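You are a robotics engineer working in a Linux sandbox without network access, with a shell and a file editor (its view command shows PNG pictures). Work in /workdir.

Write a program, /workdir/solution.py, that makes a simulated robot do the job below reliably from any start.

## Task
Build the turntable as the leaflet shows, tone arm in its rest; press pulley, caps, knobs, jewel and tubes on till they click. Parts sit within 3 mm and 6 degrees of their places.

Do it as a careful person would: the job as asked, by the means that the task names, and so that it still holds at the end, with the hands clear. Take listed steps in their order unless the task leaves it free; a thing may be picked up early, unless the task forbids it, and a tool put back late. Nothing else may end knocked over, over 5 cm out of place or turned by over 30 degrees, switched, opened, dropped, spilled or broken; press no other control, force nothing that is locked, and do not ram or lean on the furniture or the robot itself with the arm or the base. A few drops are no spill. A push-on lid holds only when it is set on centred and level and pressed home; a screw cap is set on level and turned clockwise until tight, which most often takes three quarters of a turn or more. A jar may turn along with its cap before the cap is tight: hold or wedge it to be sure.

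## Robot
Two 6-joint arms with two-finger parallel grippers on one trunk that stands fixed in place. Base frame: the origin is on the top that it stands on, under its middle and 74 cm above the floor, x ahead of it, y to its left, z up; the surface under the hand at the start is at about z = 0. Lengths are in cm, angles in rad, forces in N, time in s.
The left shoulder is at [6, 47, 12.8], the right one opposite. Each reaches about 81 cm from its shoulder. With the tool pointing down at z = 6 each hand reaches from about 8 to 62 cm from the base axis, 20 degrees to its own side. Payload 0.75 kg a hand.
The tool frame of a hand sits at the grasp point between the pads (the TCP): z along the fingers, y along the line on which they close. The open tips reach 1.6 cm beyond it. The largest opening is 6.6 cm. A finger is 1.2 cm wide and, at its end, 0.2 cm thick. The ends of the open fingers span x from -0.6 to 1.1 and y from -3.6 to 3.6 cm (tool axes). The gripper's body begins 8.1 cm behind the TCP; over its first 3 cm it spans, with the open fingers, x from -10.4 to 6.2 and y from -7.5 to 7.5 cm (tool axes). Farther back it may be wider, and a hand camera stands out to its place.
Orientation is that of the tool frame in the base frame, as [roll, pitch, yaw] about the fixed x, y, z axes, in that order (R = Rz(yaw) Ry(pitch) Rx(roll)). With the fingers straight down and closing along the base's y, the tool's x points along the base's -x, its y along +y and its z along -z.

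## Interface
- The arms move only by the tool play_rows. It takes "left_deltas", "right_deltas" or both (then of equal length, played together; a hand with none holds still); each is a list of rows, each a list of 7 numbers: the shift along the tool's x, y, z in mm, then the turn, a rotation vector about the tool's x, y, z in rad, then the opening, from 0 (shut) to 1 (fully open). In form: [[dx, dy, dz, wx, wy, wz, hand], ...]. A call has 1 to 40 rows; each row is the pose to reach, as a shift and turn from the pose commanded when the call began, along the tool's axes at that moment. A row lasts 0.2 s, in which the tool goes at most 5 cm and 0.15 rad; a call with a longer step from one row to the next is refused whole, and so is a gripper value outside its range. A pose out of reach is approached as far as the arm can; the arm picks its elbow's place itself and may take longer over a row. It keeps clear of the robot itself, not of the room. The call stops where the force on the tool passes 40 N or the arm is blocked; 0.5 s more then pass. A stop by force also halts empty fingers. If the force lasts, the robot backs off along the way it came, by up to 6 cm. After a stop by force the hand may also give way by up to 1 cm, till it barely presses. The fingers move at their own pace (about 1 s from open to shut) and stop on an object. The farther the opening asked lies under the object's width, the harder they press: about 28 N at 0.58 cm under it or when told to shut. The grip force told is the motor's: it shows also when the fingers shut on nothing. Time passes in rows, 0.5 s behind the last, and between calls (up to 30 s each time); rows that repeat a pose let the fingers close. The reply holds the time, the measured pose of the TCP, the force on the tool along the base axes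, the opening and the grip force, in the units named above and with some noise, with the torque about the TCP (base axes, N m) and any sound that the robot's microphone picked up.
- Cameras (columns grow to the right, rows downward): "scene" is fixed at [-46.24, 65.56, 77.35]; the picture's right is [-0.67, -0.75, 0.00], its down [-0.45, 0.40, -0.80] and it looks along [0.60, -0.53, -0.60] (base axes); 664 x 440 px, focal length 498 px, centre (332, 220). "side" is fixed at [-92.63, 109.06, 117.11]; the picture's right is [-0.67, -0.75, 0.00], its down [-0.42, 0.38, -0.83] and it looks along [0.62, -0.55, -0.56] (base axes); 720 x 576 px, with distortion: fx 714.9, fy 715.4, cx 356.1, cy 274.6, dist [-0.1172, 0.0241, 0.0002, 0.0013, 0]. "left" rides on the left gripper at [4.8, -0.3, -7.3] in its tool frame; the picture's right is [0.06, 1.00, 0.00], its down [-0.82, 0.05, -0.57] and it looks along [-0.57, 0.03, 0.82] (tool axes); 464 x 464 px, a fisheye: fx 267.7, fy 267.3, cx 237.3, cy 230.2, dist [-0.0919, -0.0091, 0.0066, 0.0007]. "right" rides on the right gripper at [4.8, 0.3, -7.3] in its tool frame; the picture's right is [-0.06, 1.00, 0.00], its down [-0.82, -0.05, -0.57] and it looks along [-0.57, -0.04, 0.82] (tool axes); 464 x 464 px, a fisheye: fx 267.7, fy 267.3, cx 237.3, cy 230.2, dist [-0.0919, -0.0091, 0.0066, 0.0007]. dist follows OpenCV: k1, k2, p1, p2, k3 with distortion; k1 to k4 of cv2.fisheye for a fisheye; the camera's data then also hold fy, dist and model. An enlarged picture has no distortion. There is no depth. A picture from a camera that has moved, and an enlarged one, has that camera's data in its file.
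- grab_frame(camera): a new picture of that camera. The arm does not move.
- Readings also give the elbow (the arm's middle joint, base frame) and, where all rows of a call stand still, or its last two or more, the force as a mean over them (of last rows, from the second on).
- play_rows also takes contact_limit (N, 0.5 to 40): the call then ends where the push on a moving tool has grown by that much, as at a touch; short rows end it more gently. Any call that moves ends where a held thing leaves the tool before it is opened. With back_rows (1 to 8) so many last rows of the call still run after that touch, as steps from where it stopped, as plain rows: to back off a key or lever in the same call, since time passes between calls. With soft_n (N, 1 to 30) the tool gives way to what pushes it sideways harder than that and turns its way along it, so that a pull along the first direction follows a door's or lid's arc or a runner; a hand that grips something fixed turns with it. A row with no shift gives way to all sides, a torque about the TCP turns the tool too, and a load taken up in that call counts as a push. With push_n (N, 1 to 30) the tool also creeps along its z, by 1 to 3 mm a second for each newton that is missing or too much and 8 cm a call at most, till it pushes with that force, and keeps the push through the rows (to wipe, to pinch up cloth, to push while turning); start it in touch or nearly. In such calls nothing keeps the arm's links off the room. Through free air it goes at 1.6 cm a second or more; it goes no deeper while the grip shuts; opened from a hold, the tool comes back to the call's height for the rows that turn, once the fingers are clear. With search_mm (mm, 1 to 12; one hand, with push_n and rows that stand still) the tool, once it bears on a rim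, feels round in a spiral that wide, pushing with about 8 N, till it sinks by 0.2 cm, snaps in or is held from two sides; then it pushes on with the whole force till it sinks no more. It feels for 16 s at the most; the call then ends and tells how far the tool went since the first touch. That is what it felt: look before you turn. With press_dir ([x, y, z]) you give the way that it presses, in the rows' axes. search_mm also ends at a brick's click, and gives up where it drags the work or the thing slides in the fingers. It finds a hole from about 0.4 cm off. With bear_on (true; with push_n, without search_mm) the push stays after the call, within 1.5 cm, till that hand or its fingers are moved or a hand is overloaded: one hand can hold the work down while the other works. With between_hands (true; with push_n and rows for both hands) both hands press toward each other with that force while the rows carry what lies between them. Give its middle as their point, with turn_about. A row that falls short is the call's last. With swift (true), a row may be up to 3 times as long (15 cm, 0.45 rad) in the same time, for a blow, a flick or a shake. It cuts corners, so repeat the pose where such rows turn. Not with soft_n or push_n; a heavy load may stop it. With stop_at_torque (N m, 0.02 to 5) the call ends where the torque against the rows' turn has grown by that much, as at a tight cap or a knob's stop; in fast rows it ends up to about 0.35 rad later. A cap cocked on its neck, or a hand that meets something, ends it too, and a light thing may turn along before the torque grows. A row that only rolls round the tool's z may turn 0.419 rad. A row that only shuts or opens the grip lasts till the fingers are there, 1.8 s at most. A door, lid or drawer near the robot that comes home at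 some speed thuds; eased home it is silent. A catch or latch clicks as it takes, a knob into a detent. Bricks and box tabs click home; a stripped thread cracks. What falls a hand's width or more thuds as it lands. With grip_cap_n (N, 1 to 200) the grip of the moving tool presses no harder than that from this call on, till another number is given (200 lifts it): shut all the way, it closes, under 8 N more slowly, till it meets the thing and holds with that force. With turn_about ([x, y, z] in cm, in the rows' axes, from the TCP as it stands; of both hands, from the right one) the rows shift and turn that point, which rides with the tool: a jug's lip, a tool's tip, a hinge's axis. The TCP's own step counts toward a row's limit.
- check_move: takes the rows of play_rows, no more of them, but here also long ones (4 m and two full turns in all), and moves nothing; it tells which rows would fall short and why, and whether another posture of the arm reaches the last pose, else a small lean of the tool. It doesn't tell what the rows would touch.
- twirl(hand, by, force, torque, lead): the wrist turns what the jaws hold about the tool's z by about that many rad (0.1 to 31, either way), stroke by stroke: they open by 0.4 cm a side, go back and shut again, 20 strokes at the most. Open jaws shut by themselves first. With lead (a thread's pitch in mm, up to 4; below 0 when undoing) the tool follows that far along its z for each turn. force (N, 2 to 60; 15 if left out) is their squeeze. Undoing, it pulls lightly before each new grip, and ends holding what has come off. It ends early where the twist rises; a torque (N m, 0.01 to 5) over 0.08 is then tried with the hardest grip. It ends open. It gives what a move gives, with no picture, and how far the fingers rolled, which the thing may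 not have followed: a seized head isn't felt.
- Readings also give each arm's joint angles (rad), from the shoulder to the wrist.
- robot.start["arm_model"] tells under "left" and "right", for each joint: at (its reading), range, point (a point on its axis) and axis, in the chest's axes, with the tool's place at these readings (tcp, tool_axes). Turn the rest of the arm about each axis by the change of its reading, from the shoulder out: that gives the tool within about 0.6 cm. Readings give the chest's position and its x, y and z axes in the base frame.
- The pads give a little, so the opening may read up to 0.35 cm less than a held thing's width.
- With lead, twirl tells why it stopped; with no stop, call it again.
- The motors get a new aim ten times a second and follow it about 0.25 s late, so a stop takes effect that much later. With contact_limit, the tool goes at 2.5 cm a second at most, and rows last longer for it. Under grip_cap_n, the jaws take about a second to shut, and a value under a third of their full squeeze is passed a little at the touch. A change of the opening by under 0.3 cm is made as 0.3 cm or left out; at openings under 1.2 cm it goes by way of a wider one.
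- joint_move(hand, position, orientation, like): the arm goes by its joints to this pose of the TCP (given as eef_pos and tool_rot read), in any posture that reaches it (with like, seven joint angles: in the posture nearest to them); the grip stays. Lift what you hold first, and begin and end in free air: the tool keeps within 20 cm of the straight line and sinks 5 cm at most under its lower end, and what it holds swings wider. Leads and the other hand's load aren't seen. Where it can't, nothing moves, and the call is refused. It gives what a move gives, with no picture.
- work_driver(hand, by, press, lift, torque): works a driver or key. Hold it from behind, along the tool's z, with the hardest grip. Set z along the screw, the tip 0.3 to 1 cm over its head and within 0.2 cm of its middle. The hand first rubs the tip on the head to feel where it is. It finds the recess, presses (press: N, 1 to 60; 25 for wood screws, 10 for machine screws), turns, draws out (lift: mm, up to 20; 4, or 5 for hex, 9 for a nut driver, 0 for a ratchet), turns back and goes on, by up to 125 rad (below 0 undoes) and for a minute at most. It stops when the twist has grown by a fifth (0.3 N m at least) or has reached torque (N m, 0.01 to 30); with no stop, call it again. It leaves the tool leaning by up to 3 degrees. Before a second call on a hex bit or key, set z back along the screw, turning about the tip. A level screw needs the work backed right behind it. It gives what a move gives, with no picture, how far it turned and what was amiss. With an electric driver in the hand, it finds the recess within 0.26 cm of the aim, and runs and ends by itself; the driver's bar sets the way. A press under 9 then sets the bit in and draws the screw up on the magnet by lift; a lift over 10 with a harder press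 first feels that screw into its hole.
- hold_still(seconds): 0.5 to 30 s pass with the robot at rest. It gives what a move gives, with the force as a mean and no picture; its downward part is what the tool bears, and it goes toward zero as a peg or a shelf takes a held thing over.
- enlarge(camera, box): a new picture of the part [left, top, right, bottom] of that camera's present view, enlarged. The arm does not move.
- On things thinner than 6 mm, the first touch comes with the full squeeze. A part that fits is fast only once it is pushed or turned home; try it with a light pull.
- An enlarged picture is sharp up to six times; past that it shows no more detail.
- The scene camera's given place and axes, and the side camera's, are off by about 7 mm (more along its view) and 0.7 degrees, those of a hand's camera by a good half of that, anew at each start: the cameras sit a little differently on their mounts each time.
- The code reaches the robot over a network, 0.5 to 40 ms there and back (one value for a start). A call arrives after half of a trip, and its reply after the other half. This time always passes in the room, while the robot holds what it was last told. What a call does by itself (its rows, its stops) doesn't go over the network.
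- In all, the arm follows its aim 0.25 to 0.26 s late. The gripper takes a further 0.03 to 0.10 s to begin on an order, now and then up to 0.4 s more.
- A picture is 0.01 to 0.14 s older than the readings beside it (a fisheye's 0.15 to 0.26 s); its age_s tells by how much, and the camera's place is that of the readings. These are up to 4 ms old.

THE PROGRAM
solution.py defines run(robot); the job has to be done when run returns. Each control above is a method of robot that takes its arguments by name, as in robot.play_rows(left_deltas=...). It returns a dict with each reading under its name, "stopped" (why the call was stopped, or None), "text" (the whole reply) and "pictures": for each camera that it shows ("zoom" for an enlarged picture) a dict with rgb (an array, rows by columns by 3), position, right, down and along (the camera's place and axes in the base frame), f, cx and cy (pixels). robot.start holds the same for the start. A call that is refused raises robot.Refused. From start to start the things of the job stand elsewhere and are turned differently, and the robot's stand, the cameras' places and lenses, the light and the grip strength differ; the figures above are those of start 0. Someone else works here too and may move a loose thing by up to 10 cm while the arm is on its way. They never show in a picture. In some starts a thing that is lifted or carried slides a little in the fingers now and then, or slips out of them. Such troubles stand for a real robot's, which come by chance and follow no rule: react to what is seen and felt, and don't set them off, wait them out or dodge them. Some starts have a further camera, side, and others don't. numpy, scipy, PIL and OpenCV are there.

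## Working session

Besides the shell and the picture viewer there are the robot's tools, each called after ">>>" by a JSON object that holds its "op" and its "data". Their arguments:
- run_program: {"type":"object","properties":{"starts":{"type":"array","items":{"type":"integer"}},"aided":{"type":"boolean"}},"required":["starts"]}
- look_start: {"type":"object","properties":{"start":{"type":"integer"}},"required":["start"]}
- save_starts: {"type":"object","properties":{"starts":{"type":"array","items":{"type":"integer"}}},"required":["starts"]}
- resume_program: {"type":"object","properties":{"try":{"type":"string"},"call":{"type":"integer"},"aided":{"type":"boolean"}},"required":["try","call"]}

Start 0 reads:
time_s: 0.0
left_eef_pos: [32.1, 14.84, 22.98]
left_tool_rot: [3.124, -0.014, 3.138]
left_contact_force: [-0.1, -0.8, -0.1]
left_wrist_torque: [0.02, 0.03, 0.01]
left_opening: 6.59
left_grip_force: 0.1
left_joint angles: [0.888, 0.204, 0.0, 1.3, 0.0, 1.66, 0.885]
left_elbow: [13.5, 37.71, 41.0]
right_eef_pos: [27.89, -7.13, 25.24]
right_tool_rot: [-3.123, -0.008, -3.136]
right_contact_force: [0.6, 0.1, -0.2]
right_wrist_torque: [0.01, 0.04, -0.01]
right_opening: 6.59
right_grip_force: 0.0
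right_joint angles: [1.07, 0.382, 0.0, 0.962, 0.0, 1.822, 1.063]
right_elbow: [14.0, -32.4, 38.39]
chest position: [-0.01, 0.0, 12.8]
chest axes: [[1.0, 0.0, 0.0], [0.0, 1.0, 0.0], [0.0, 0.0, 1.0]]
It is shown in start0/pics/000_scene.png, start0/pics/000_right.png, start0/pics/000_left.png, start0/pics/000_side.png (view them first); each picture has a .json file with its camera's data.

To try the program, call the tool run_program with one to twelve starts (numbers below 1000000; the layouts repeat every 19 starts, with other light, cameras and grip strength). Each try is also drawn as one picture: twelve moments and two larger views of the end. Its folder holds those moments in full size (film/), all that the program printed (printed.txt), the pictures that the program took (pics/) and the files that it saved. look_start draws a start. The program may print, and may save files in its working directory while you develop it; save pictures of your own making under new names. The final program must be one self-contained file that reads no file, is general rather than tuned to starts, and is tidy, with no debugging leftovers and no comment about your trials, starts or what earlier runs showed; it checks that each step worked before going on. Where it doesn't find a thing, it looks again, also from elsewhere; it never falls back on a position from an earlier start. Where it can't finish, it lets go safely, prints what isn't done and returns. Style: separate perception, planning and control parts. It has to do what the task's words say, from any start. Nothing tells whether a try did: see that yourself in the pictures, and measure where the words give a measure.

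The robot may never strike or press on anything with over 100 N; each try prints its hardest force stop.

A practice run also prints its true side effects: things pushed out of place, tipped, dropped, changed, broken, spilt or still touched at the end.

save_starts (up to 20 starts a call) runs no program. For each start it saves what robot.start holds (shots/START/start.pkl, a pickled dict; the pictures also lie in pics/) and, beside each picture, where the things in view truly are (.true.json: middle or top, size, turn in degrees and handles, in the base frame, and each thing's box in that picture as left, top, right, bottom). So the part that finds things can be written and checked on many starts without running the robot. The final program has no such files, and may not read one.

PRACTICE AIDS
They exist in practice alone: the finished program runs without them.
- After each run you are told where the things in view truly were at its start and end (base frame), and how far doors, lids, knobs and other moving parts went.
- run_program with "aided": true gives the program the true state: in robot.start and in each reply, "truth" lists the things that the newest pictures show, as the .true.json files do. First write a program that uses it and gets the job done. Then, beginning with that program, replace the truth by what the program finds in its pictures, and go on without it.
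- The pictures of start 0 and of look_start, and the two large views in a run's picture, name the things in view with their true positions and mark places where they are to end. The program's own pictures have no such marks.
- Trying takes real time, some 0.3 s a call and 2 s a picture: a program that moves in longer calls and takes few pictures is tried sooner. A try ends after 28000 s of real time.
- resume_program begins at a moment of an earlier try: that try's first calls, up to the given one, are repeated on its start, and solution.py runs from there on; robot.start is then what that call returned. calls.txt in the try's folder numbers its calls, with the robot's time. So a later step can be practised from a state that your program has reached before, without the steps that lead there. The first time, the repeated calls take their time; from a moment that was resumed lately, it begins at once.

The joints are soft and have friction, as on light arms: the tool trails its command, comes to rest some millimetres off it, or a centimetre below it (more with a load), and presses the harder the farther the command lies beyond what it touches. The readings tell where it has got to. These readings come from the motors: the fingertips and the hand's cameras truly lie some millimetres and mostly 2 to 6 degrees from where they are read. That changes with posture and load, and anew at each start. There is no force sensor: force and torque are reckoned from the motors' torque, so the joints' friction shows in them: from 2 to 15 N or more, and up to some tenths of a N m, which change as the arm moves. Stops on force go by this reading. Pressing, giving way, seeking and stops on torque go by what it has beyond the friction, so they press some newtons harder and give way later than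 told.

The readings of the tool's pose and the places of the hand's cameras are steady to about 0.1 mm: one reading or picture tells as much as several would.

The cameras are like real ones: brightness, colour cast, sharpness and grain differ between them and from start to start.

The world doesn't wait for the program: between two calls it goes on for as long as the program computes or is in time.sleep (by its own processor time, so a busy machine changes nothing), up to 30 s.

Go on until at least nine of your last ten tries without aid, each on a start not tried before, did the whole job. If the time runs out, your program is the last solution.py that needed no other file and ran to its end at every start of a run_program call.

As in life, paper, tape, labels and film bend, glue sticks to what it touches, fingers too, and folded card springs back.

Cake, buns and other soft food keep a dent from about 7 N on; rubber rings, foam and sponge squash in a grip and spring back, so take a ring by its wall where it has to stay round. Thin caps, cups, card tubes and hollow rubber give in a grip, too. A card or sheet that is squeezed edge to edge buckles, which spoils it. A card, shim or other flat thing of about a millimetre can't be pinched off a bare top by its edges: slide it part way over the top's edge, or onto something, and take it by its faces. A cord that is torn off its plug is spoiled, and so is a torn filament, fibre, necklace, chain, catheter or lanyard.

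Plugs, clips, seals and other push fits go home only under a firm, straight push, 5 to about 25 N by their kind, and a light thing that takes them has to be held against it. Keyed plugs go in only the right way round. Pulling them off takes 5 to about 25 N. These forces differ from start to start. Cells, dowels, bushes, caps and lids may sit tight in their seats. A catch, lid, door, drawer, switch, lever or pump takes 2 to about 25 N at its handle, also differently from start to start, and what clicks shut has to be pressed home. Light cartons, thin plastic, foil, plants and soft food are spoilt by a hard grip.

```bash
cd /workdir; ls -laR . | head -60; cat start0/pics/*.json; nproc; free -g; python3 -V; pip list 2>/dev/null
```

```text
.:
total 16
drwxr-xr-x  4 agent agent 4096 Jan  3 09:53 .
drwxr-xr-x 22 root  root  4096 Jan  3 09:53 ..
drwxr-xr-x  2 agent agent 4096 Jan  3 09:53 pics
drwxr-xr-x  3 agent agent 4096 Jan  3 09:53 start0

./pics:
total 8
drwxr-xr-x 2 agent agent 4096 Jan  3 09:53 .
drwxr-xr-x 4 agent agent 4096 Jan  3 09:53 ..

./start0:
total 12
drwxr-xr-x 3 agent agent 4096 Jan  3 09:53 .
drwxr-xr-x 4 agent agent 4096 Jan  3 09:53 ..
drwxr-xr-x 2 agent agent 4096 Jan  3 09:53 pics

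./start0/pics:
total 1560
drwxr-xr-x 2 agent agent   4096 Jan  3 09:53 .
drwxr-xr-x 3 agent agent   4096 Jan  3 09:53 ..
-rw-r--r-- 1 agent agent    272 Jan  1  1970 000_left.json
-rw-r--r-- 1 agent agent 298339 Jan  1  1970 000_left.png
-rw-r--r-- 1 agent agent    272 Jan  1  1970 000_right.json
-rw-r--r-- 1 agent agent 253224 Jan  1  1970 000_right.png
-rw-r--r-- 1 agent agent    197 Jan  1  1970 000_scene.json
-rw-r--r-- 1 agent agent 391460 Jan  1  1970 000_scene.png
-rw-r--r-- 1 agent agent    276 Jan  1  1970 000_side.json
-rw-r--r-- 1 agent agent 622702 Jan  1  1970 000_side.png
{"position": [27.43, 14.42, 30.37], "right": [-0.0546, 0.9984, 0.0184], "down": [0.8256, 0.0348, 0.5632], "along": [0.5615, 0.0459, -0.8262], "f": 267.7, "cx": 237.3, "cy": 230.2, "fy": 267.3, "dist": [-0.0919, -0.0091, 0.0066, 0.0007], "model": "fisheye", "age_s": 0.161}{"position": [23.18, -6.73, 32.64], "right": [0.056, 0.9982, -0.0204], "down": [0.8227, -0.0345, 0.5675], "along": [0.5658, -0.0486, -0.8232], "f": 267.7, "cx": 237.3, "cy": 230.2, "fy": 267.3, "dist": [-0.0919, -0.0091, 0.0066, 0.0007], "model": "fisheye", "age_s": 0.23}{"position": [-46.24, 65.56, 77.35], "right": [-0.6669, -0.7451, 0.0], "down": [-0.4455, 0.3988, -0.8016], "along": [0.5972, -0.5346, -0.5979], "f": 497.6, "cx": 332.0, "cy": 220.0, "age_s": 0.036}{"position": [-92.63, 109.06, 117.11], "right": [-0.6661, -0.7458, 0.0], "down": [-0.4206, 0.3757, -0.8258], "along": [0.6159, -0.5501, -0.564], "f": 714.9, "cx": 356.1, "cy": 274.6, "fy": 715.4, "dist": [-0.1172, 0.0241, 0.0002, 0.0013, 0], "model": "radial", "age_s": 0.028}2
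               total        used        free      shared  buff/cache   available
Mem:               3           0           3           0           0           3
Swap:              0           0           0
Python 3.13.15
```

View /workdir/start0/pics/000_scene.png

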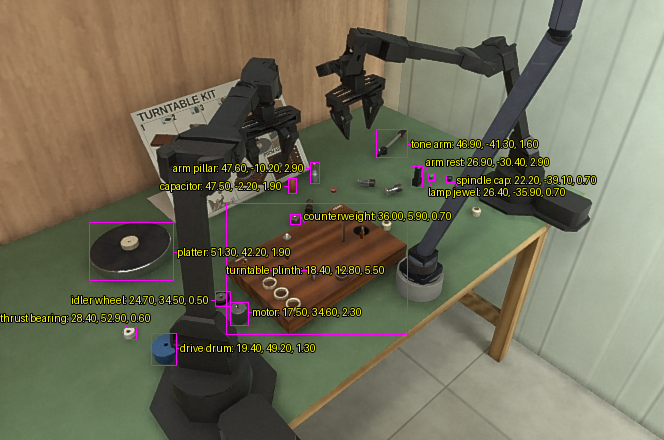

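View /workdir/start0/pics/000_right.png

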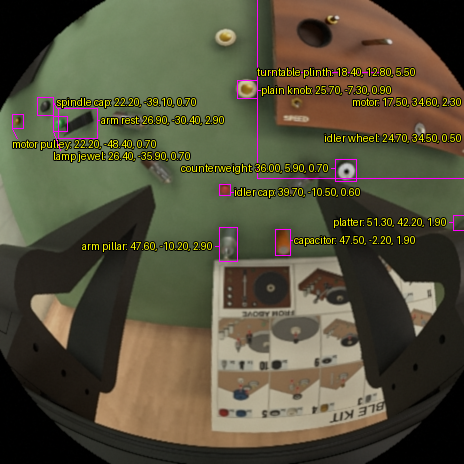

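View /workdir/start0/pics/000_left.png

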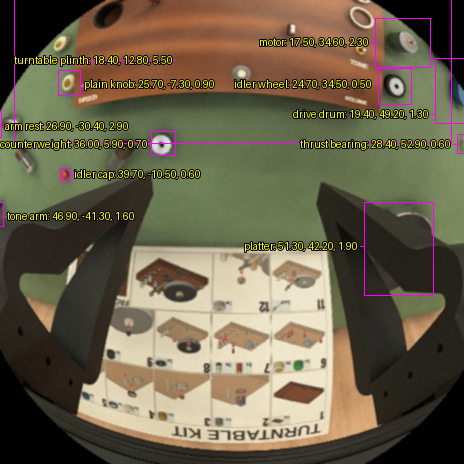

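View /workdir/start0/pics/000_side.png

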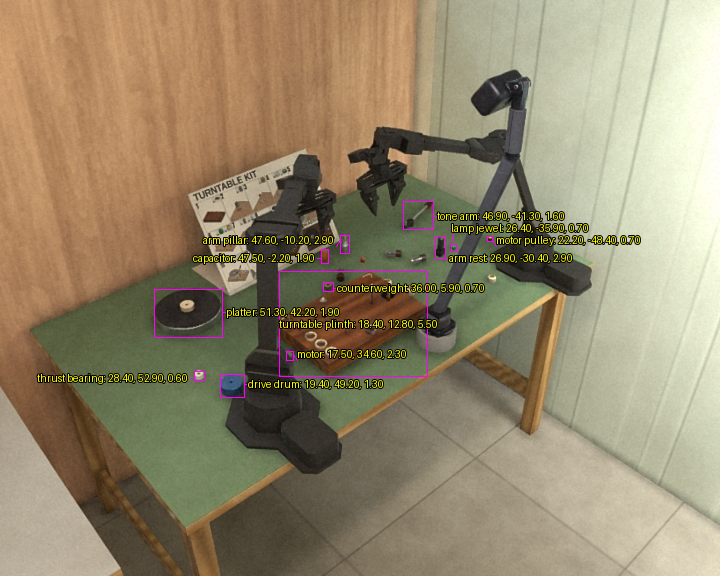

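>>> {"op": "save_starts", "data": {"starts": [0,1,2,3,4,5,6,7,8,9,10,11,12,13,14,15,16,17,18]}}

```text
shots/0: start.pkl, pics/000_scene.true.json, pics/000_right.true.json, pics/000_left.true.json, pics/000_side.true.json
shots/1: start.pkl, pics/000_scene.true.json, pics/000_right.true.json, pics/000_left.true.json, pics/000_side.true.json
shots/2: start.pkl, pics/000_scene.true.json, pics/000_right.true.json, pics/000_left.true.json, pics/000_side.true.json
shots/3: start.pkl, pics/000_scene.true.json, pics/000_right.true.json, pics/000_left.true.json, pics/000_side.true.json
shots/4: start.pkl, pics/000_scene.true.json, pics/000_right.true.json, pics/000_left.true.json, pics/000_side.true.json
shots/5: start.pkl, pics/000_scene.true.json, pics/000_right.true.json, pics/000_left.true.json, pics/000_side.true.json
shots/6: start.pkl, pics/000_scene.true.json, pics/000_right.true.json, pics/000_left.true.json, pics/000_side.true.json
shots/7: start.pkl, pics/000_scene.true.json, pics/000_right.true.json, pics/000_left.true.json, pics/000_side.true.json
shots/8: start.pkl, pics/000_scene.true.json, pics/000_right.true.json, pics/000_left.true.json, pics/000_side.true.json
shots/9: start.pkl, pics/000_scene.true.json, pics/000_right.true.json, pics/000_left.true.json, pics/000_side.true.json
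shots/10: start.pkl, pics/000_scene.true.json, pics/000_right.true.json, pics/000_left.true.json, pics/000_side.true.json
shots/11: start.pkl, pics/000_scene.true.json, pics/000_right.true.json, pics/000_left.true.json, pics/000_side.true.json
shots/12: start.pkl, pics/000_scene.true.json, pics/000_right.true.json, pics/000_left.true.json, pics/000_side.true.json
shots/13: start.pkl, pics/000_scene.true.json, pics/000_right.true.json, pics/000_left.true.json, pics/000_side.true.json
shots/14: start.pkl, pics/000_scene.true.json, pics/000_right.true.json, pics/000_left.true.json, pics/000_side.true.json
shots/15: start.pkl, pics/000_scene.true.json, pics/000_right.true.json, pics/000_left.true.json, pics/000_side.true.json
shots/16: start.pkl, pics/000_scene.true.json, pics/000_right.true.json, pics/000_left.true.json, pics/000_side.true.json
shots/17: start.pkl, pics/000_scene.true.json, pics/000_right.true.json, pics/000_left.true.json, pics/000_side.true.json
shots/18: start.pkl, pics/000_scene.true.json, pics/000_right.true.json, pics/000_left.true.json, pics/000_side.true.json
```

```bash
cd /workdir; python3 -c "
import numpy, scipy, cv2, PIL
print(numpy.__version__, scipy.__version__, cv2.__version__, PIL.__version__)"; python3 -c "import matplotlib" ; python3 -c "import torch"; python3 -c "import sklearn"; python3 -c "import numba"; which gcc g++ cc; ls shots shots/0 shots/0/pics
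```

```text
2.3.5 1.16.1 4.12.0 12.3.0
shots:
0
1
10
11
12
13
14
15
16
17
18
2
3
4
5
6
7
8
9

shots/0:
pics
start.pkl

shots/0/pics:
000_left.json
000_left.png
000_left.true.json
000_right.json
000_right.png
000_right.true.json
000_scene.json
000_scene.png
000_scene.true.json
000_side.json
000_side.png
000_side.true.jsonTraceback (most recent call last):
  File "<string>", line 1, in <module>
    import matplotlib
ModuleNotFoundError: No module named 'matplotlib'
Traceback (most recent call last):
  File "<string>", line 1, in <module>
    import torch
ModuleNotFoundError: No module named 'torch'
Traceback (most recent call last):
  File "<string>", line 1, in <module>
    import sklearn
ModuleNotFoundError: No module named 'sklearn'
Traceback (most recent call last):
  File "<string>", line 1, in <module>
    import numba
ModuleNotFoundError: No module named 'numba'
which: no gcc in (/usr/local/sbin:/usr/local/bin:/usr/sbin:/usr/bin:/sbin:/bin)
which: no g++ in (/usr/local/sbin:/usr/local/bin:/usr/sbin:/usr/bin:/sbin:/bin)
which: no cc in (/usr/local/sbin:/usr/local/bin:/usr/sbin:/usr/bin:/sbin:/bin)
```

```bash
cd /workdir; cat shots/0/pics/000_scene.true.json; echo; python3 -c "
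import pickle
d=pickle.load(open('shots/0/start.pkl','rb'))
for k,v in d.items():
    if k=='pictures':
        for c,p in v.items(): print(c,{a:(b.shape if hasattr(b,'shape') and b.ndim==3 else b) for a,b in p.items()})
    else: print(k,repr(v))
"
```

```text
{"time_s": 0.0, "things": [{"name": "turntable plinth", "centre": [18.4, 12.8, 5.5], "size": [34.0, 22.0, 10.9], "yaw": 90.0, "tilt": 0, "foot_top_z": [0.0, 10.9], "box": [226, 203, 407, 334]}, {"name": "motor", "centre": [17.5, 34.6, 2.3], "size": [3.2, 3.2, 4.6], "yaw": -9.0, "tilt": 0, "foot_top_z": [0.0, 4.6], "box": [230, 302, 248, 325]}, {"name": "idler wheel", "centre": [24.7, 34.5, 0.5], "size": [3.5, 3.5, 0.9], "yaw": -135.0, "tilt": 0, "foot_top_z": [0.0, 0.9], "box": [215, 291, 230, 306]}, {"name": "thrust bearing", "centre": [28.4, 52.9, 0.6], "size": [2.2, 2.2, 1.2], "yaw": -111.0, "tilt": 0, "foot_top_z": [0.0, 1.2], "box": [123, 327, 136, 339]}, {"name": "drive drum", "centre": [19.4, 49.2, 1.3], "size": [5.4, 5.4, 2.5], "yaw": 63.0, "tilt": 0, "foot_top_z": [0.0, 2.5], "box": [151, 333, 176, 365]}, {"name": "platter", "centre": [51.3, 42.2, 1.9], "size": [18.0, 18.0, 3.8], "yaw": -96.0, "tilt": 0, "foot_top_z": [0.0, 3.8], "box": [89, 222, 173, 280]}, {"name": "counterweight", "centre": [36.0, 5.9, 0.7], "size": [2.5, 2.5, 1.3], "yaw": 77.0, "tilt": 0, "foot_top_z": [0.0, 1.3], "box": [290, 214, 300, 224]}, {"name": "arm rest", "centre": [26.9, -30.4, 2.9], "size": [1.9, 2.4, 5.8], "yaw": -171.0, "tilt": 0, "foot_top_z": [0.0, 5.8], "box": [411, 166, 422, 187]}, {"name": "arm pillar", "centre": [47.6, -10.2, 2.9], "size": [2.6, 2.6, 5.8], "yaw": 26.0, "tilt": 0, "foot_top_z": [0.0, 5.8], "box": [310, 162, 319, 183]}, {"name": "capacitor", "centre": [47.5, -2.2, 1.9], "size": [2.0, 2.0, 3.8], "yaw":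 170.0, "tilt": 0, "foot_top_z": [0.0, 3.8], "box": [288, 178, 296, 193]}, {"name": "tone arm", "centre": [46.9, -41.3, 1.6], "size": [2.2, 19.5, 3.1], "yaw": 18.0, "tilt": 0, "foot_top_z": [0.0, 3.1], "box": [376, 129, 407, 157]}, {"name": "motor pulley", "centre": [22.2, -48.4, 0.7], "size": [1.5, 1.5, 1.4], "yaw": 68.0, "tilt": 0, "foot_top_z": [0.0, 1.4]}, {"name": "idler cap", "centre": [39.7, -10.5, 0.6], "size": [1.4, 1.4, 1.1], "yaw": -20.0, "tilt": 0, "foot_top_z": [0.0, 1.1]}, {"name": "spindle cap", "centre": [22.2, -39.1, 0.7], "size": [1.9, 1.9, 1.4], "yaw": 119.0, "tilt": 0, "foot_top_z": [0.0, 1.4], "box": [446, 175, 453, 182]}, {"name": "lamp jewel", "centre": [26.4, -35.9, 0.7], "size": [1.6, 1.6, 1.4], "yaw": 146.0, "tilt": 0, "foot_top_z": [0.0, 1.4], "box": [428, 173, 434, 180]}, {"name": "plain knob", "centre": [25.7, -7.3, 0.9], "size": [2.3, 2.3, 1.8], "yaw": -2.0, "tilt": 0, "foot_top_z": [0.0, 1.8]}]}
stopped None
text 'time_s: 0.0\nleft_eef_pos: [32.1, 14.84, 22.98]\nleft_tool_rot: [3.124, -0.014, 3.138]\nleft_contact_force: [-0.1, -0.8, -0.1]\nleft_wrist_torque: [0.02, 0.03, 0.01]\nleft_opening: 6.59\nleft_grip_force: 0.1\nleft_joint angles: [0.888, 0.204, 0.0, 1.3, 0.0, 1.66, 0.885]\nleft_elbow: [13.5, 37.71, 41.0]\nright_eef_pos: [27.89, -7.13, 25.24]\nright_tool_rot: [-3.123, -0.008, -3.136]\nright_contact_force: [0.6, 0.1, -0.2]\nright_wrist_torque: [0.01, 0.04, -0.01]\nright_opening: 6.59\nright_grip_force: 0.0\nright_joint angles: [1.07, 0.382, 0.0, 0.962, 0.0, 1.822, 1.063]\nright_elbow: [14.0, -32.4, 38.39]\nchest position: [-0.01, 0.0, 12.8]\nchest axes: [[1.0, 0.0, 0.0], [0.0, 1.0, 0.0], [0.0, 0.0, 1.0]]'
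time_s 0.0
left_eef_pos [32.1, 14.84, 22.98]
left_tool_rot [3.124, -0.014, 3.138]
left_contact_force [-0.1, -0.8, -0.1]
left_wrist_torque [0.02, 0.03, 0.01]
left_opening 6.59
left_grip_force 0.1
left_joint angles [0.888, 0.204, 0.0, 1.3, 0.0, 1.66, 0.885]
left_elbow [13.5, 37.71, 41.0]
right_eef_pos [27.89, -7.13, 25.24]
right_tool_rot [-3.123, -0.008, -3.136]
right_contact_force [0.6, 0.1, -0.2]
right_wrist_torque [0.01, 0.04, -0.01]
right_opening 6.59
right_grip_force 0.0
right_joint angles [1.07, 0.382, 0.0, 0.962, 0.0, 1.822, 1.063]
right_elbow [14.0, -32.4, 38.39]
chest position [-0.01, 0.0, 12.8]
chest axes [[1.0, 0.0, 0.0], [0.0, 1.0, 0.0], [0.0, 0.0, 1.0]]
scene {'position': array([-46.24,  65.56,  77.35]), 'right': array([-0.6669, -0.7451,  0.    ]), 'down': array([-0.4455,  0.3988, -0.8016]), 'along': array([ 0.5972, -0.5346, -0.5979]), 'f': 497.6, 'cx': 332.0, 'cy': 220.0, 'age_s': 0.036, 'rgb': (440, 664, 3)}
right {'position': array([23.18, -6.73, 32.64]), 'right': array([ 0.056 ,  0.9982, -0.0204]), 'down': array([ 0.8227, -0.0345,  0.5675]), 'along': array([ 0.5658, -0.0486, -0.8232]), 'f': 267.7, 'cx': 237.3, 'cy': 230.2, 'fy': 267.3, 'dist': array([-0.0919, -0.0091,  0.0066,  0.0007]), 'model': 'fisheye', 'age_s': 0.23, 'rgb': (464, 464, 3)}
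left {'position': array([27.43, 14.42, 30.37]), 'right': array([-0.0546,  0.9984,  0.0184]), 'down': array([0.8256, 0.0348, 0.5632]), 'along': array([ 0.5615,  0.0459, -0.8262]), 'f': 267.7, 'cx': 237.3, 'cy': 230.2, 'fy': 267.3, 'dist': array([-0.0919, -0.0091,  0.0066,  0.0007]), 'model': 'fisheye', 'age_s': 0.161, 'rgb': (464, 464, 3)}
side {'position': array([-92.63, 109.06, 117.11]), 'right': array([-0.6661, -0.7458,  0.    ]), 'down': array([-0.4206,  0.3757, -0.8258]), 'along': array([ 0.6159, -0.5501, -0.564 ]), 'f': 714.9, 'cx': 356.1, 'cy': 274.6, 'fy': 715.4, 'dist': array([-0.1172,  0.0241,  0.0002,  0.0013,  0.    ]), 'model': 'radial', 'age_s': 0.028, 'rgb': (576, 720, 3)}
arm_model {'left': {'at': [0.88907, 0.2049, 0.0, 1.29957, 0.00052, 1.66051, 0.88471], 'range': [[-3.05433, 3.05433], [-1.81514, 1.22173], [0.0, 0.0], [0.03491, 3.10669], [-3.05433, 3.05433], [-1.8326, 2.19911], [-3.05433, 3.05433]], 'point': [[6.0, 47.0, -4.8], [6.0, 47.0, 0.0], [6.0, 47.0, 0.0], [13.52, 37.73, 28.16], [26.1, 22.24, 29.49], [32.38, 14.49, 30.15], [32.22, 14.68, 19.68]], 'axis': [[0.0, 0.0, -1.0], [0.7765, 0.6301, 0.0], [0.0, 0.0, 0.0], [0.7765, 0.6301, 0.0], [-0.6287, 0.7748, -0.0662], [0.7765, 0.6301, -0.0006], [0.0152, -0.0179, 0.9997]], 'slides': [False, False, False, False, False, False, False], 'tcp': [32.09, 14.85, 10.18], 'tool_axes': [[-0.9999, 0.0035, 0.0145], [0.0038, 0.9998, 0.0178], [-0.0144, 0.0179, -0.9997]]}, 'right': {'at': [1.06936, 0.38153, 0.0, 0.96098, -0.0007, 1.82177, 1.06308], 'range': [[-3.05433, 3.05433], [-1.81514, 1.22173], [0.0, 0.0], [0.03491, 3.10669], [-3.05433, 3.05433], [-1.8326, 2.19911], [-3.05433, 3.05433]], 'point': [[6.0, -47.0, -4.8], [6.0, -47.0, 0.0], [6.0, -47.0, 0.0], [14.03, -32.36, 25.63], [23.39, -15.28, 30.16], [28.07, -6.74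, 32.42], [27.97, -6.95, 21.95]], 'axis': [[0.0, 0.0, 1.0], [-0.8769, 0.4807, 0.0], [0.0, 0.0, 0.0], [-0.8769, 0.4807, 0.0], [0.4683, 0.8541, 0.2264], [-0.8768, 0.4809, -0.0006], [-0.0103, -0.02, -0.9997]], 'slides': [False, False, False, False, False, False, False], 'tcp': [27.88, -7.14, 12.45], 'tool_axes': [[-0.9999, -0.0052, 0.0096], [-0.0054, 0.9998, -0.02], [-0.0095, -0.02, -0.9998]]}}
```

```bash
cd /workdir; cat > truths.py <<'E'
import json,glob,sys
def load(s):
    T={}
    for f in sorted(glob.glob(f'shots/{s}/pics/*.true.json')):
        for t in json.load(open(f))['things']:
            T.setdefault((t['name'],tuple(t['centre'])),t)
    return list(T.values())
if __name__=='__main__':
  for s in map(int,sys.argv[1:]):
    print('---',s)
    for t in load(s):
        print(' ',t['name'].ljust(18),t['centre'],t['size'],t['yaw'],t['tilt'],{k:v for k,v in t.items() if k not in('name','centre','size','yaw','tilt','box','foot_top_z')} or '')
E
python3 truths.py 0 1 2 3 4
```

```text
--- 0
  turntable plinth   [18.4, 12.8, 5.5] [34.0, 22.0, 10.9] 90.0 0 
  motor              [17.5, 34.6, 2.3] [3.2, 3.2, 4.6] -9.0 0 
  idler wheel        [24.7, 34.5, 0.5] [3.5, 3.5, 0.9] -135.0 0 
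  thrust bearing     [28.4, 52.9, 0.6] [2.2, 2.2, 1.2] -111.0 0 
  drive drum         [19.4, 49.2, 1.3] [5.4, 5.4, 2.5] 63.0 0 
  platter            [51.3, 42.2, 1.9] [18.0, 18.0, 3.8] -96.0 0 
  counterweight      [36.0, 5.9, 0.7] [2.5, 2.5, 1.3] 77.0 0 
  arm rest           [26.9, -30.4, 2.9] [1.9, 2.4, 5.8] -171.0 0 
  arm pillar         [47.6, -10.2, 2.9] [2.6, 2.6, 5.8] 26.0 0 
  capacitor          [47.5, -2.2, 1.9] [2.0, 2.0, 3.8] 170.0 0 
  tone arm           [46.9, -41.3, 1.6] [2.2, 19.5, 3.1] 18.0 0 
  motor pulley       [22.2, -48.4, 0.7] [1.5, 1.5, 1.4] 68.0 0 
  idler cap          [39.7, -10.5, 0.6] [1.4, 1.4, 1.1] -20.0 0 
  spindle cap        [22.2, -39.1, 0.7] [1.9, 1.9, 1.4] 119.0 0 
  lamp jewel         [26.4, -35.9, 0.7] [1.6, 1.6, 1.4] 146.0 0 
  plain knob         [25.7, -7.3, 0.9] [2.3, 2.3, 1.8] -2.0 0 
--- 1
  turntable plinth   [31.6, -2.3, 5.5] [34.0, 22.0, 10.9] -92.0 0 
  motor              [23.4, 26.9, 2.3] [3.2, 3.2, 4.6] -127.0 0 
  idler wheel        [14.6, 2.2, 0.5] [3.5, 3.5, 0.9] 172.0 0 
  thrust bearing     [16.2, 26.1, 0.6] [2.2, 2.2, 1.2] -74.0 0 
  drive drum         [16.9, 35.8, 1.3] [5.4, 5.4, 2.5] 58.0 0 
  platter            [41.1, 33.9, 1.9] [18.0, 18.0, 3.8] -103.0 0 
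  counterweight      [8.5, -15.9, 0.7] [2.5, 2.5, 1.3] 97.0 0 
  arm rest           [55.0, -29.9, 2.9] [1.9, 2.4, 5.8] -40.0 0 
  arm pillar         [35.4, -32.5, 2.9] [2.6, 2.6, 5.8] 100.0 0 
  capacitor          [9.5, -20.4, 1.9] [2.0, 2.0, 3.8] 125.0 0 
  tone arm           [24.4, -40.0, 1.6] [2.2, 19.5, 3.1] -171.0 0 
  motor pulley       [8.4, -34.3, 0.7] [1.5, 1.5, 1.4] 110.0 0 
  idler cap          [34.4, -51.9, 0.6] [1.4, 1.4, 1.1] 56.0 0 
  spindle cap        [60.2, -29.3, 0.7] [1.9, 1.9, 1.4] -126.0 0 
  lamp jewel         [44.7, -24.7, 0.7] [1.6, 1.6, 1.4] 111.0 0 
  plain knob         [41.3, -29.6, 0.9] [2.3, 2.3, 1.8] 76.0 0 
--- 2
  turntable plinth   [31.1, -3.8, 5.5] [34.0, 22.0, 10.9] -91.0 0 
  motor              [16.2, 38.2, 2.3] [3.2, 3.2, 4.6] 115.0 0 
  idler wheel        [30.5, 29.4, 0.5] [3.5, 3.5, 0.9] 177.0 0 
  thrust bearing     [17.0, 27.1, 0.6] [2.2, 2.2, 1.2] 73.0 0 
  drive drum         [29.9, 49.8, 1.3] [5.4, 5.4, 2.5] -73.0 0 
  platter            [44.4, 30.3, 1.9] [18.0, 18.0, 3.8] -6.0 0 
  counterweight      [13.4, -3.9, 0.7] [2.5, 2.5, 1.3] -110.0 0 
  arm rest           [33.7, -53.2, 2.9] [1.9, 2.4, 5.8] -1.0 0 
  arm pillar         [19.6, -28.1, 2.9] [2.6, 2.6, 5.8] 175.0 0 
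  capacitor          [22.5, -34.9, 1.9] [2.0, 2.0, 3.8] -19.0 0 
  tone arm           [34.2, -24.4, 1.6] [2.2, 19.5, 3.1] -91.0 0 
  motor pulley       [31.7, -38.0, 0.7] [1.5, 1.5, 1.4] -148.0 0 
  idler cap          [36.3, -44.9, 0.6] [1.4, 1.4, 1.1] -105.0 0 
  spindle cap        [37.7, -40.7, 0.7] [1.9, 1.9, 1.4] 90.0 0 
  lamp jewel         [30.2, -46.5, 0.7] [1.6, 1.6, 1.4] -111.0 0 
  plain knob         [38.2, -31.0, 0.9] [2.3, 2.3, 1.8] 41.0 0 
--- 3
  turntable plinth   [30.0, 13.2, 5.5] [34.0, 22.0, 10.9] -88.0 0 
  motor              [13.0, 11.6, 2.3] [3.2, 3.2, 4.6] -114.0 0 
  idler wheel        [8.5, 35.1, 0.5] [3.5, 3.5, 0.9] -22.0 0 
  thrust bearing     [13.9, 69.9, 0.6] [2.2, 2.2, 1.2] 71.0 0 
  drive drum         [10.0, 26.0, 1.3] [5.4, 5.4, 2.5] -65.0 0 
  platter            [32.1, 55.2, 1.9] [18.0, 18.0, 3.8] 12.0 0 
  counterweight      [28.1, -16.4, 0.7] [2.5, 2.5, 1.3] -57.0 0 
  arm rest           [36.4, -10.7, 2.9] [1.9, 2.4, 5.8] -108.0 0 
  arm pillar         [17.4, -35.7, 2.9] [2.6, 2.6, 5.8] -147.0 0 
  capacitor          [43.6, -11.9, 1.9] [2.0, 2.0, 3.8] 98.0 0 
  tone arm           [22.1, -7.5, 1.6] [2.2, 19.5, 3.1] -93.0 0 
  motor pulley       [34.5, -17.0, 0.7] [1.5, 1.5, 1.4] 150.0 0 
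  idler cap          [54.2, -16.2, 0.6] [1.4, 1.4, 1.1] 130.0 0 
  spindle cap        [15.7, -27.4, 0.7] [1.9, 1.9, 1.4] -48.0 0 
  lamp jewel         [20.0, -22.0, 0.7] [1.6, 1.6, 1.4] 141.0 0 
  plain knob         [8.4, 4.4, 0.9] [2.3, 2.3, 1.8] 167.0 0 
--- 4
  turntable plinth   [32.3, 10.2, 5.5] [34.0, 22.0, 10.9] -91.0 0 
  motor              [19.8, 53.1, 2.3] [3.2, 3.2, 4.6] 27.0 0 
  idler wheel        [16.9, 30.5, 0.5] [3.5, 3.5, 0.9] 99.0 0 
  thrust bearing     [16.5, 60.0, 0.6] [2.2, 2.2, 1.2] -35.0 0 
  drive drum         [27.1, 42.6, 1.3] [5.4, 5.4, 2.5] -82.0 0 
  platter            [48.2, 42.0, 1.9] [18.0, 18.0, 3.8] 177.0 0 
  counterweight      [14.1, -2.9, 0.7] [2.5, 2.5, 1.3] -59.0 0 
  arm rest           [44.5, -18.7, 2.9] [1.9, 2.4, 5.8] 179.0 0 
  arm pillar         [9.8, -24.6, 2.9] [2.6, 2.6, 5.8] -119.0 0 
  capacitor          [14.6, -33.2, 1.9] [2.0, 2.0, 3.8] -84.0 0 
  tone arm           [32.7, -18.3, 1.6] [2.2, 19.5, 3.1] 56.0 0 
  motor pulley       [37.2, -33.5, 0.7] [1.5, 1.5, 1.4] -163.0 0 
  idler cap          [16.2, -20.5, 0.6] [1.4, 1.4, 1.1] -30.0 0 
  spindle cap        [13.0, -16.1, 0.7] [1.9, 1.9, 1.4] 111.0 0 
  lamp jewel         [23.7, -48.3, 0.7] [1.6, 1.6, 1.4] -19.0 0 
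  plain knob         [48.9, -13.1, 0.9] [2.3, 2.3, 1.8] -180.0 0 
```

```bash
cd /workdir; python3 -c "
import cv2,numpy as np
ims=[cv2.imread(f'shots/{s}/pics/000_scene.png') for s in range(9)]
print([i.shape for i in ims])
cv2.imwrite('/tmp/a.png',np.vstack([np.hstack(ims[i*3:i*3+3]) for i in range(3)]))
"
```

```text
[(440, 664, 3), (440, 664, 3), (440, 664, 3), (440, 664, 3), (440, 664, 3), (440, 664, 3), (440, 664, 3), (440, 664, 3), (440, 664, 3)]
```

View /tmp/a.png

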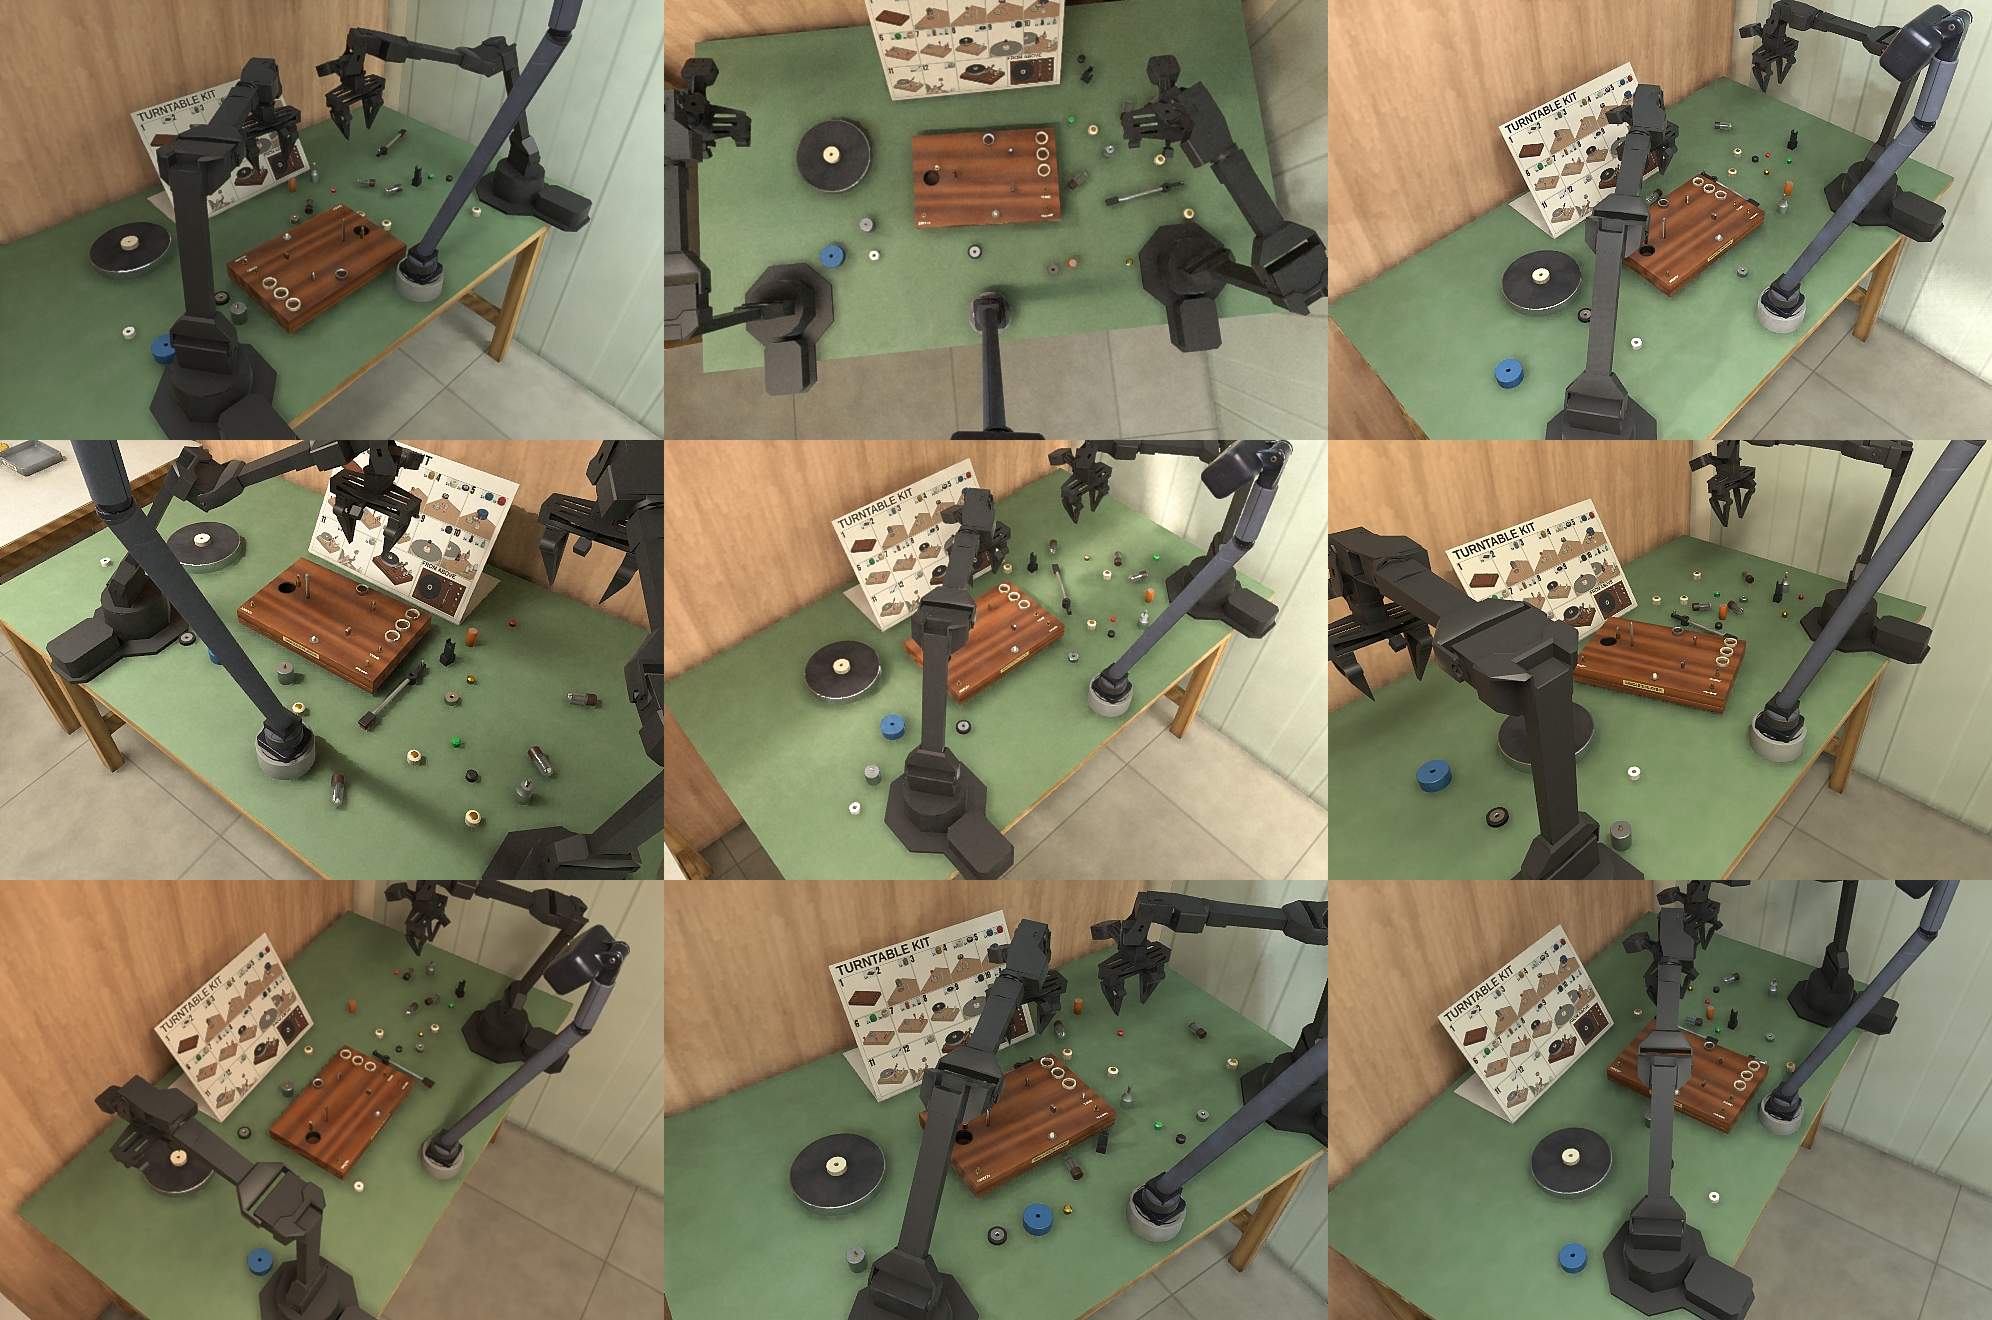

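```bash
cd /workdir; python3 - <<'E'
from truths import load
import pickle
for s in range(19):
    T=load(s); d=pickle.load(open(f'shots/{s}/start.pkl','rb'))
    print(s,len(T),[ (t['centre'][:2],t['yaw']) for t in T if 'plinth' in t['name']], d['left_eef_pos'],d['right_eef_pos'],list(d['pictures']),d['pictures']['scene']['position'], d['arm_model']['left']['point'][1],d['chest position'])
print(set(t['name'] for s in range(19) for t in load(s)))
E
cat > solution.py <<'E'
import numpy as np, cv2
def run(robot):
    s=robot.start
    print(s.get('truth'))
    r=robot.enlarge(camera='scene',box=[200,0,410,110])
    print(r['text'])
    print({k:(v if k!='rgb' else v.shape) for k,v in r['pictures']['zoom'].items()})
    r=robot.enlarge(camera='scene',box=[240,110,410,240])
    r=robot.enlarge(camera='scene',box=[390,40,550,200])
    r=robot.enlarge(camera='scene',box=[120,110,230,280])
    r=robot.grab_frame(camera='left')
    print(r['text'])
    print(r.keys())
    r=robot.enlarge(camera='left',box=[100,100,360,360])
    print(r['text'])
    print({k:(v if k!='rgb' else v.shape) for k,v in r['pictures']['zoom'].items()})
E
```

```text
0 16 [([18.4, 12.8], 90.0)] [32.1, 14.84, 22.98] [27.89, -7.13, 25.24] ['scene', 'right', 'left', 'side'] [-46.24  65.56  77.35] [6.0, 47.0, 0.0] [-0.01, 0.0, 12.8]
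1 16 [([31.6, -2.3], -92.0)] [39.53, 46.86, 25.1] [31.03, -34.93, 25.8] ['scene', 'right', 'left', 'side'] [  7.11  -2.04 119.37] [6.0, 47.0, 0.0] [-0.01, 0.0, 12.81]
2 16 [([31.1, -3.8], -91.0)] [34.9, 4.84, 22.69] [39.42, -46.98, 21.96] ['scene', 'right', 'left', 'side'] [-40.23  77.36 105.28] [6.0, 47.0, 0.0] [0.01, -0.01, 12.82]
3 16 [([30.0, 13.2], -88.0)] [28.57, 4.08, 26.72] [29.76, -29.46, 34.04] ['scene', 'right', 'left', 'side'] [-37.29 -39.78  81.94] [6.0, 47.0, 0.0] [0.02, 0.01, 12.81]
4 16 [([32.3, 10.2], -91.0)] [33.82, 9.79, 22.83] [33.72, -24.63, 23.0] ['scene', 'right', 'left', 'side'] [-44.12  76.72 115.46] [6.0, 47.0, 0.0] [-0.01, -0.0, 12.78]
5 16 [([31.7, -4.7], -160.0)] [39.54, 46.87, 24.68] [35.74, -37.27, 25.39] ['scene', 'right', 'left', 'side'] [-26.87  68.82  69.85] [6.0, 47.0, 0.0] [-0.0, 0.0, 12.79]
6 16 [([27.7, 1.6], -90.0)] [39.61, 47.02, 28.88] [29.26, -36.31, 29.59] ['scene', 'right', 'left', 'side'] [-20.33  77.84 125.65] [6.0, 47.0, 0.0] [0.01, 0.0, 12.79]
7 16 [([32.0, 8.0], -90.0)] [34.89, 5.2, 22.74] [30.8, -17.16, 22.97] ['scene', 'right', 'left', 'side'] [-33.9   58.62  93.25] [6.0, 47.0, 0.0] [0.01, 0.0, 12.82]
8 16 [([25.2, 0.2], 180.0)] [28.71, 2.7, 26.17] [35.83, -21.49, 23.08] ['scene', 'right', 'left', 'side'] [-21.46  95.16 112.03] [6.0, 47.0, 0.0] [0.0, -0.0, 12.79]
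9 16 [([25.0, 12.6], 4.0)] [31.42, 16.12, 23.01] [39.41, -47.15, 22.29] ['scene', 'right', 'left', 'side'] [-35.39  74.08 136.59] [6.0, 47.0, 0.0] [0.01, 0.0, 12.8]
10 16 [([35.0, 9.7], -91.0)] [34.49, 7.1, 22.78] [34.57, -23.31, 22.96] ['scene', 'right', 'left', 'side'] [  2.75  60.2  102.31] [6.0, 47.0, 0.0] [-0.0, 0.0, 12.8]
11 16 [([33.9, 8.2], -96.0)] [39.56, 46.78, 26.39] [31.44, -27.6, 27.02] ['scene', 'right', 'left', 'side'] [-17.7  -36.16  98.09] [6.0, 47.0, 0.0] [0.01, -0.02, 12.8]
12 16 [([32.8, 10.2], -91.0)] [32.92, 12.72, 22.85] [29.48, -19.59, 28.8] ['scene', 'right', 'left', 'side'] [-33.19  62.87 128.79] [6.0, 47.0, 0.0] [-0.0, -0.01, 12.79]
13 16 [([22.1, 5.3], 101.0)] [28.62, 2.87, 22.86] [26.18, -32.76, 34.2] ['scene', 'right', 'left', 'side'] [-17.08  70.16 130.15] [6.0, 47.0, 0.0] [-0.02, -0.02, 12.8]
14 16 [([31.7, -2.1], -89.0)] [39.62, 46.83, 27.33] [31.19, -32.67, 28.03] ['scene', 'right', 'left', 'side'] [ -9.41  48.21 102.92] [6.0, 47.0, 0.0] [0.0, 0.02, 12.8]
15 16 [([30.7, -12.9], 92.0)] [39.58, 47.15, 27.47] [26.62, -36.03, 28.21] ['scene', 'right', 'left', 'side'] [-21.43  43.88 100.29] [6.0, 47.0, 0.0] [-0.01, -0.01, 12.81]
16 16 [([29.8, -5.7], 10.0)] [28.74, 1.09, 22.85] [31.51, -27.47, 25.21] ['scene', 'right', 'left', 'side'] [-9.66 78.01 93.56] [6.0, 47.0, 0.0] [-0.0, -0.0, 12.8]
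17 16 [([31.7, 7.5], -95.0)] [32.02, 15.01, 26.18] [32.1, -14.37, 22.91] ['scene', 'right', 'left', 'side'] [-26.52  57.62  95.  ] [6.0, 47.0, 0.0] [-0.01, 0.0, 12.79]
18 16 [([32.0, 8.0], -90.0)] [34.96, 4.31, 22.73] [31.26, -27.85, 32.24] ['scene', 'right', 'left', 'side'] [-33.49 -39.39  81.4 ] [6.0, 47.0, 0.0] [0.0, -0.0, 12.8]
{'idler wheel', 'platter', 'thrust bearing', 'motor', 'idler cap', 'motor pulley', 'arm rest', 'tone arm', 'capacitor', 'drive drum', 'spindle cap', 'arm pillar', 'lamp jewel', 'turntable plinth', 'plain knob', 'counterweight'}
```

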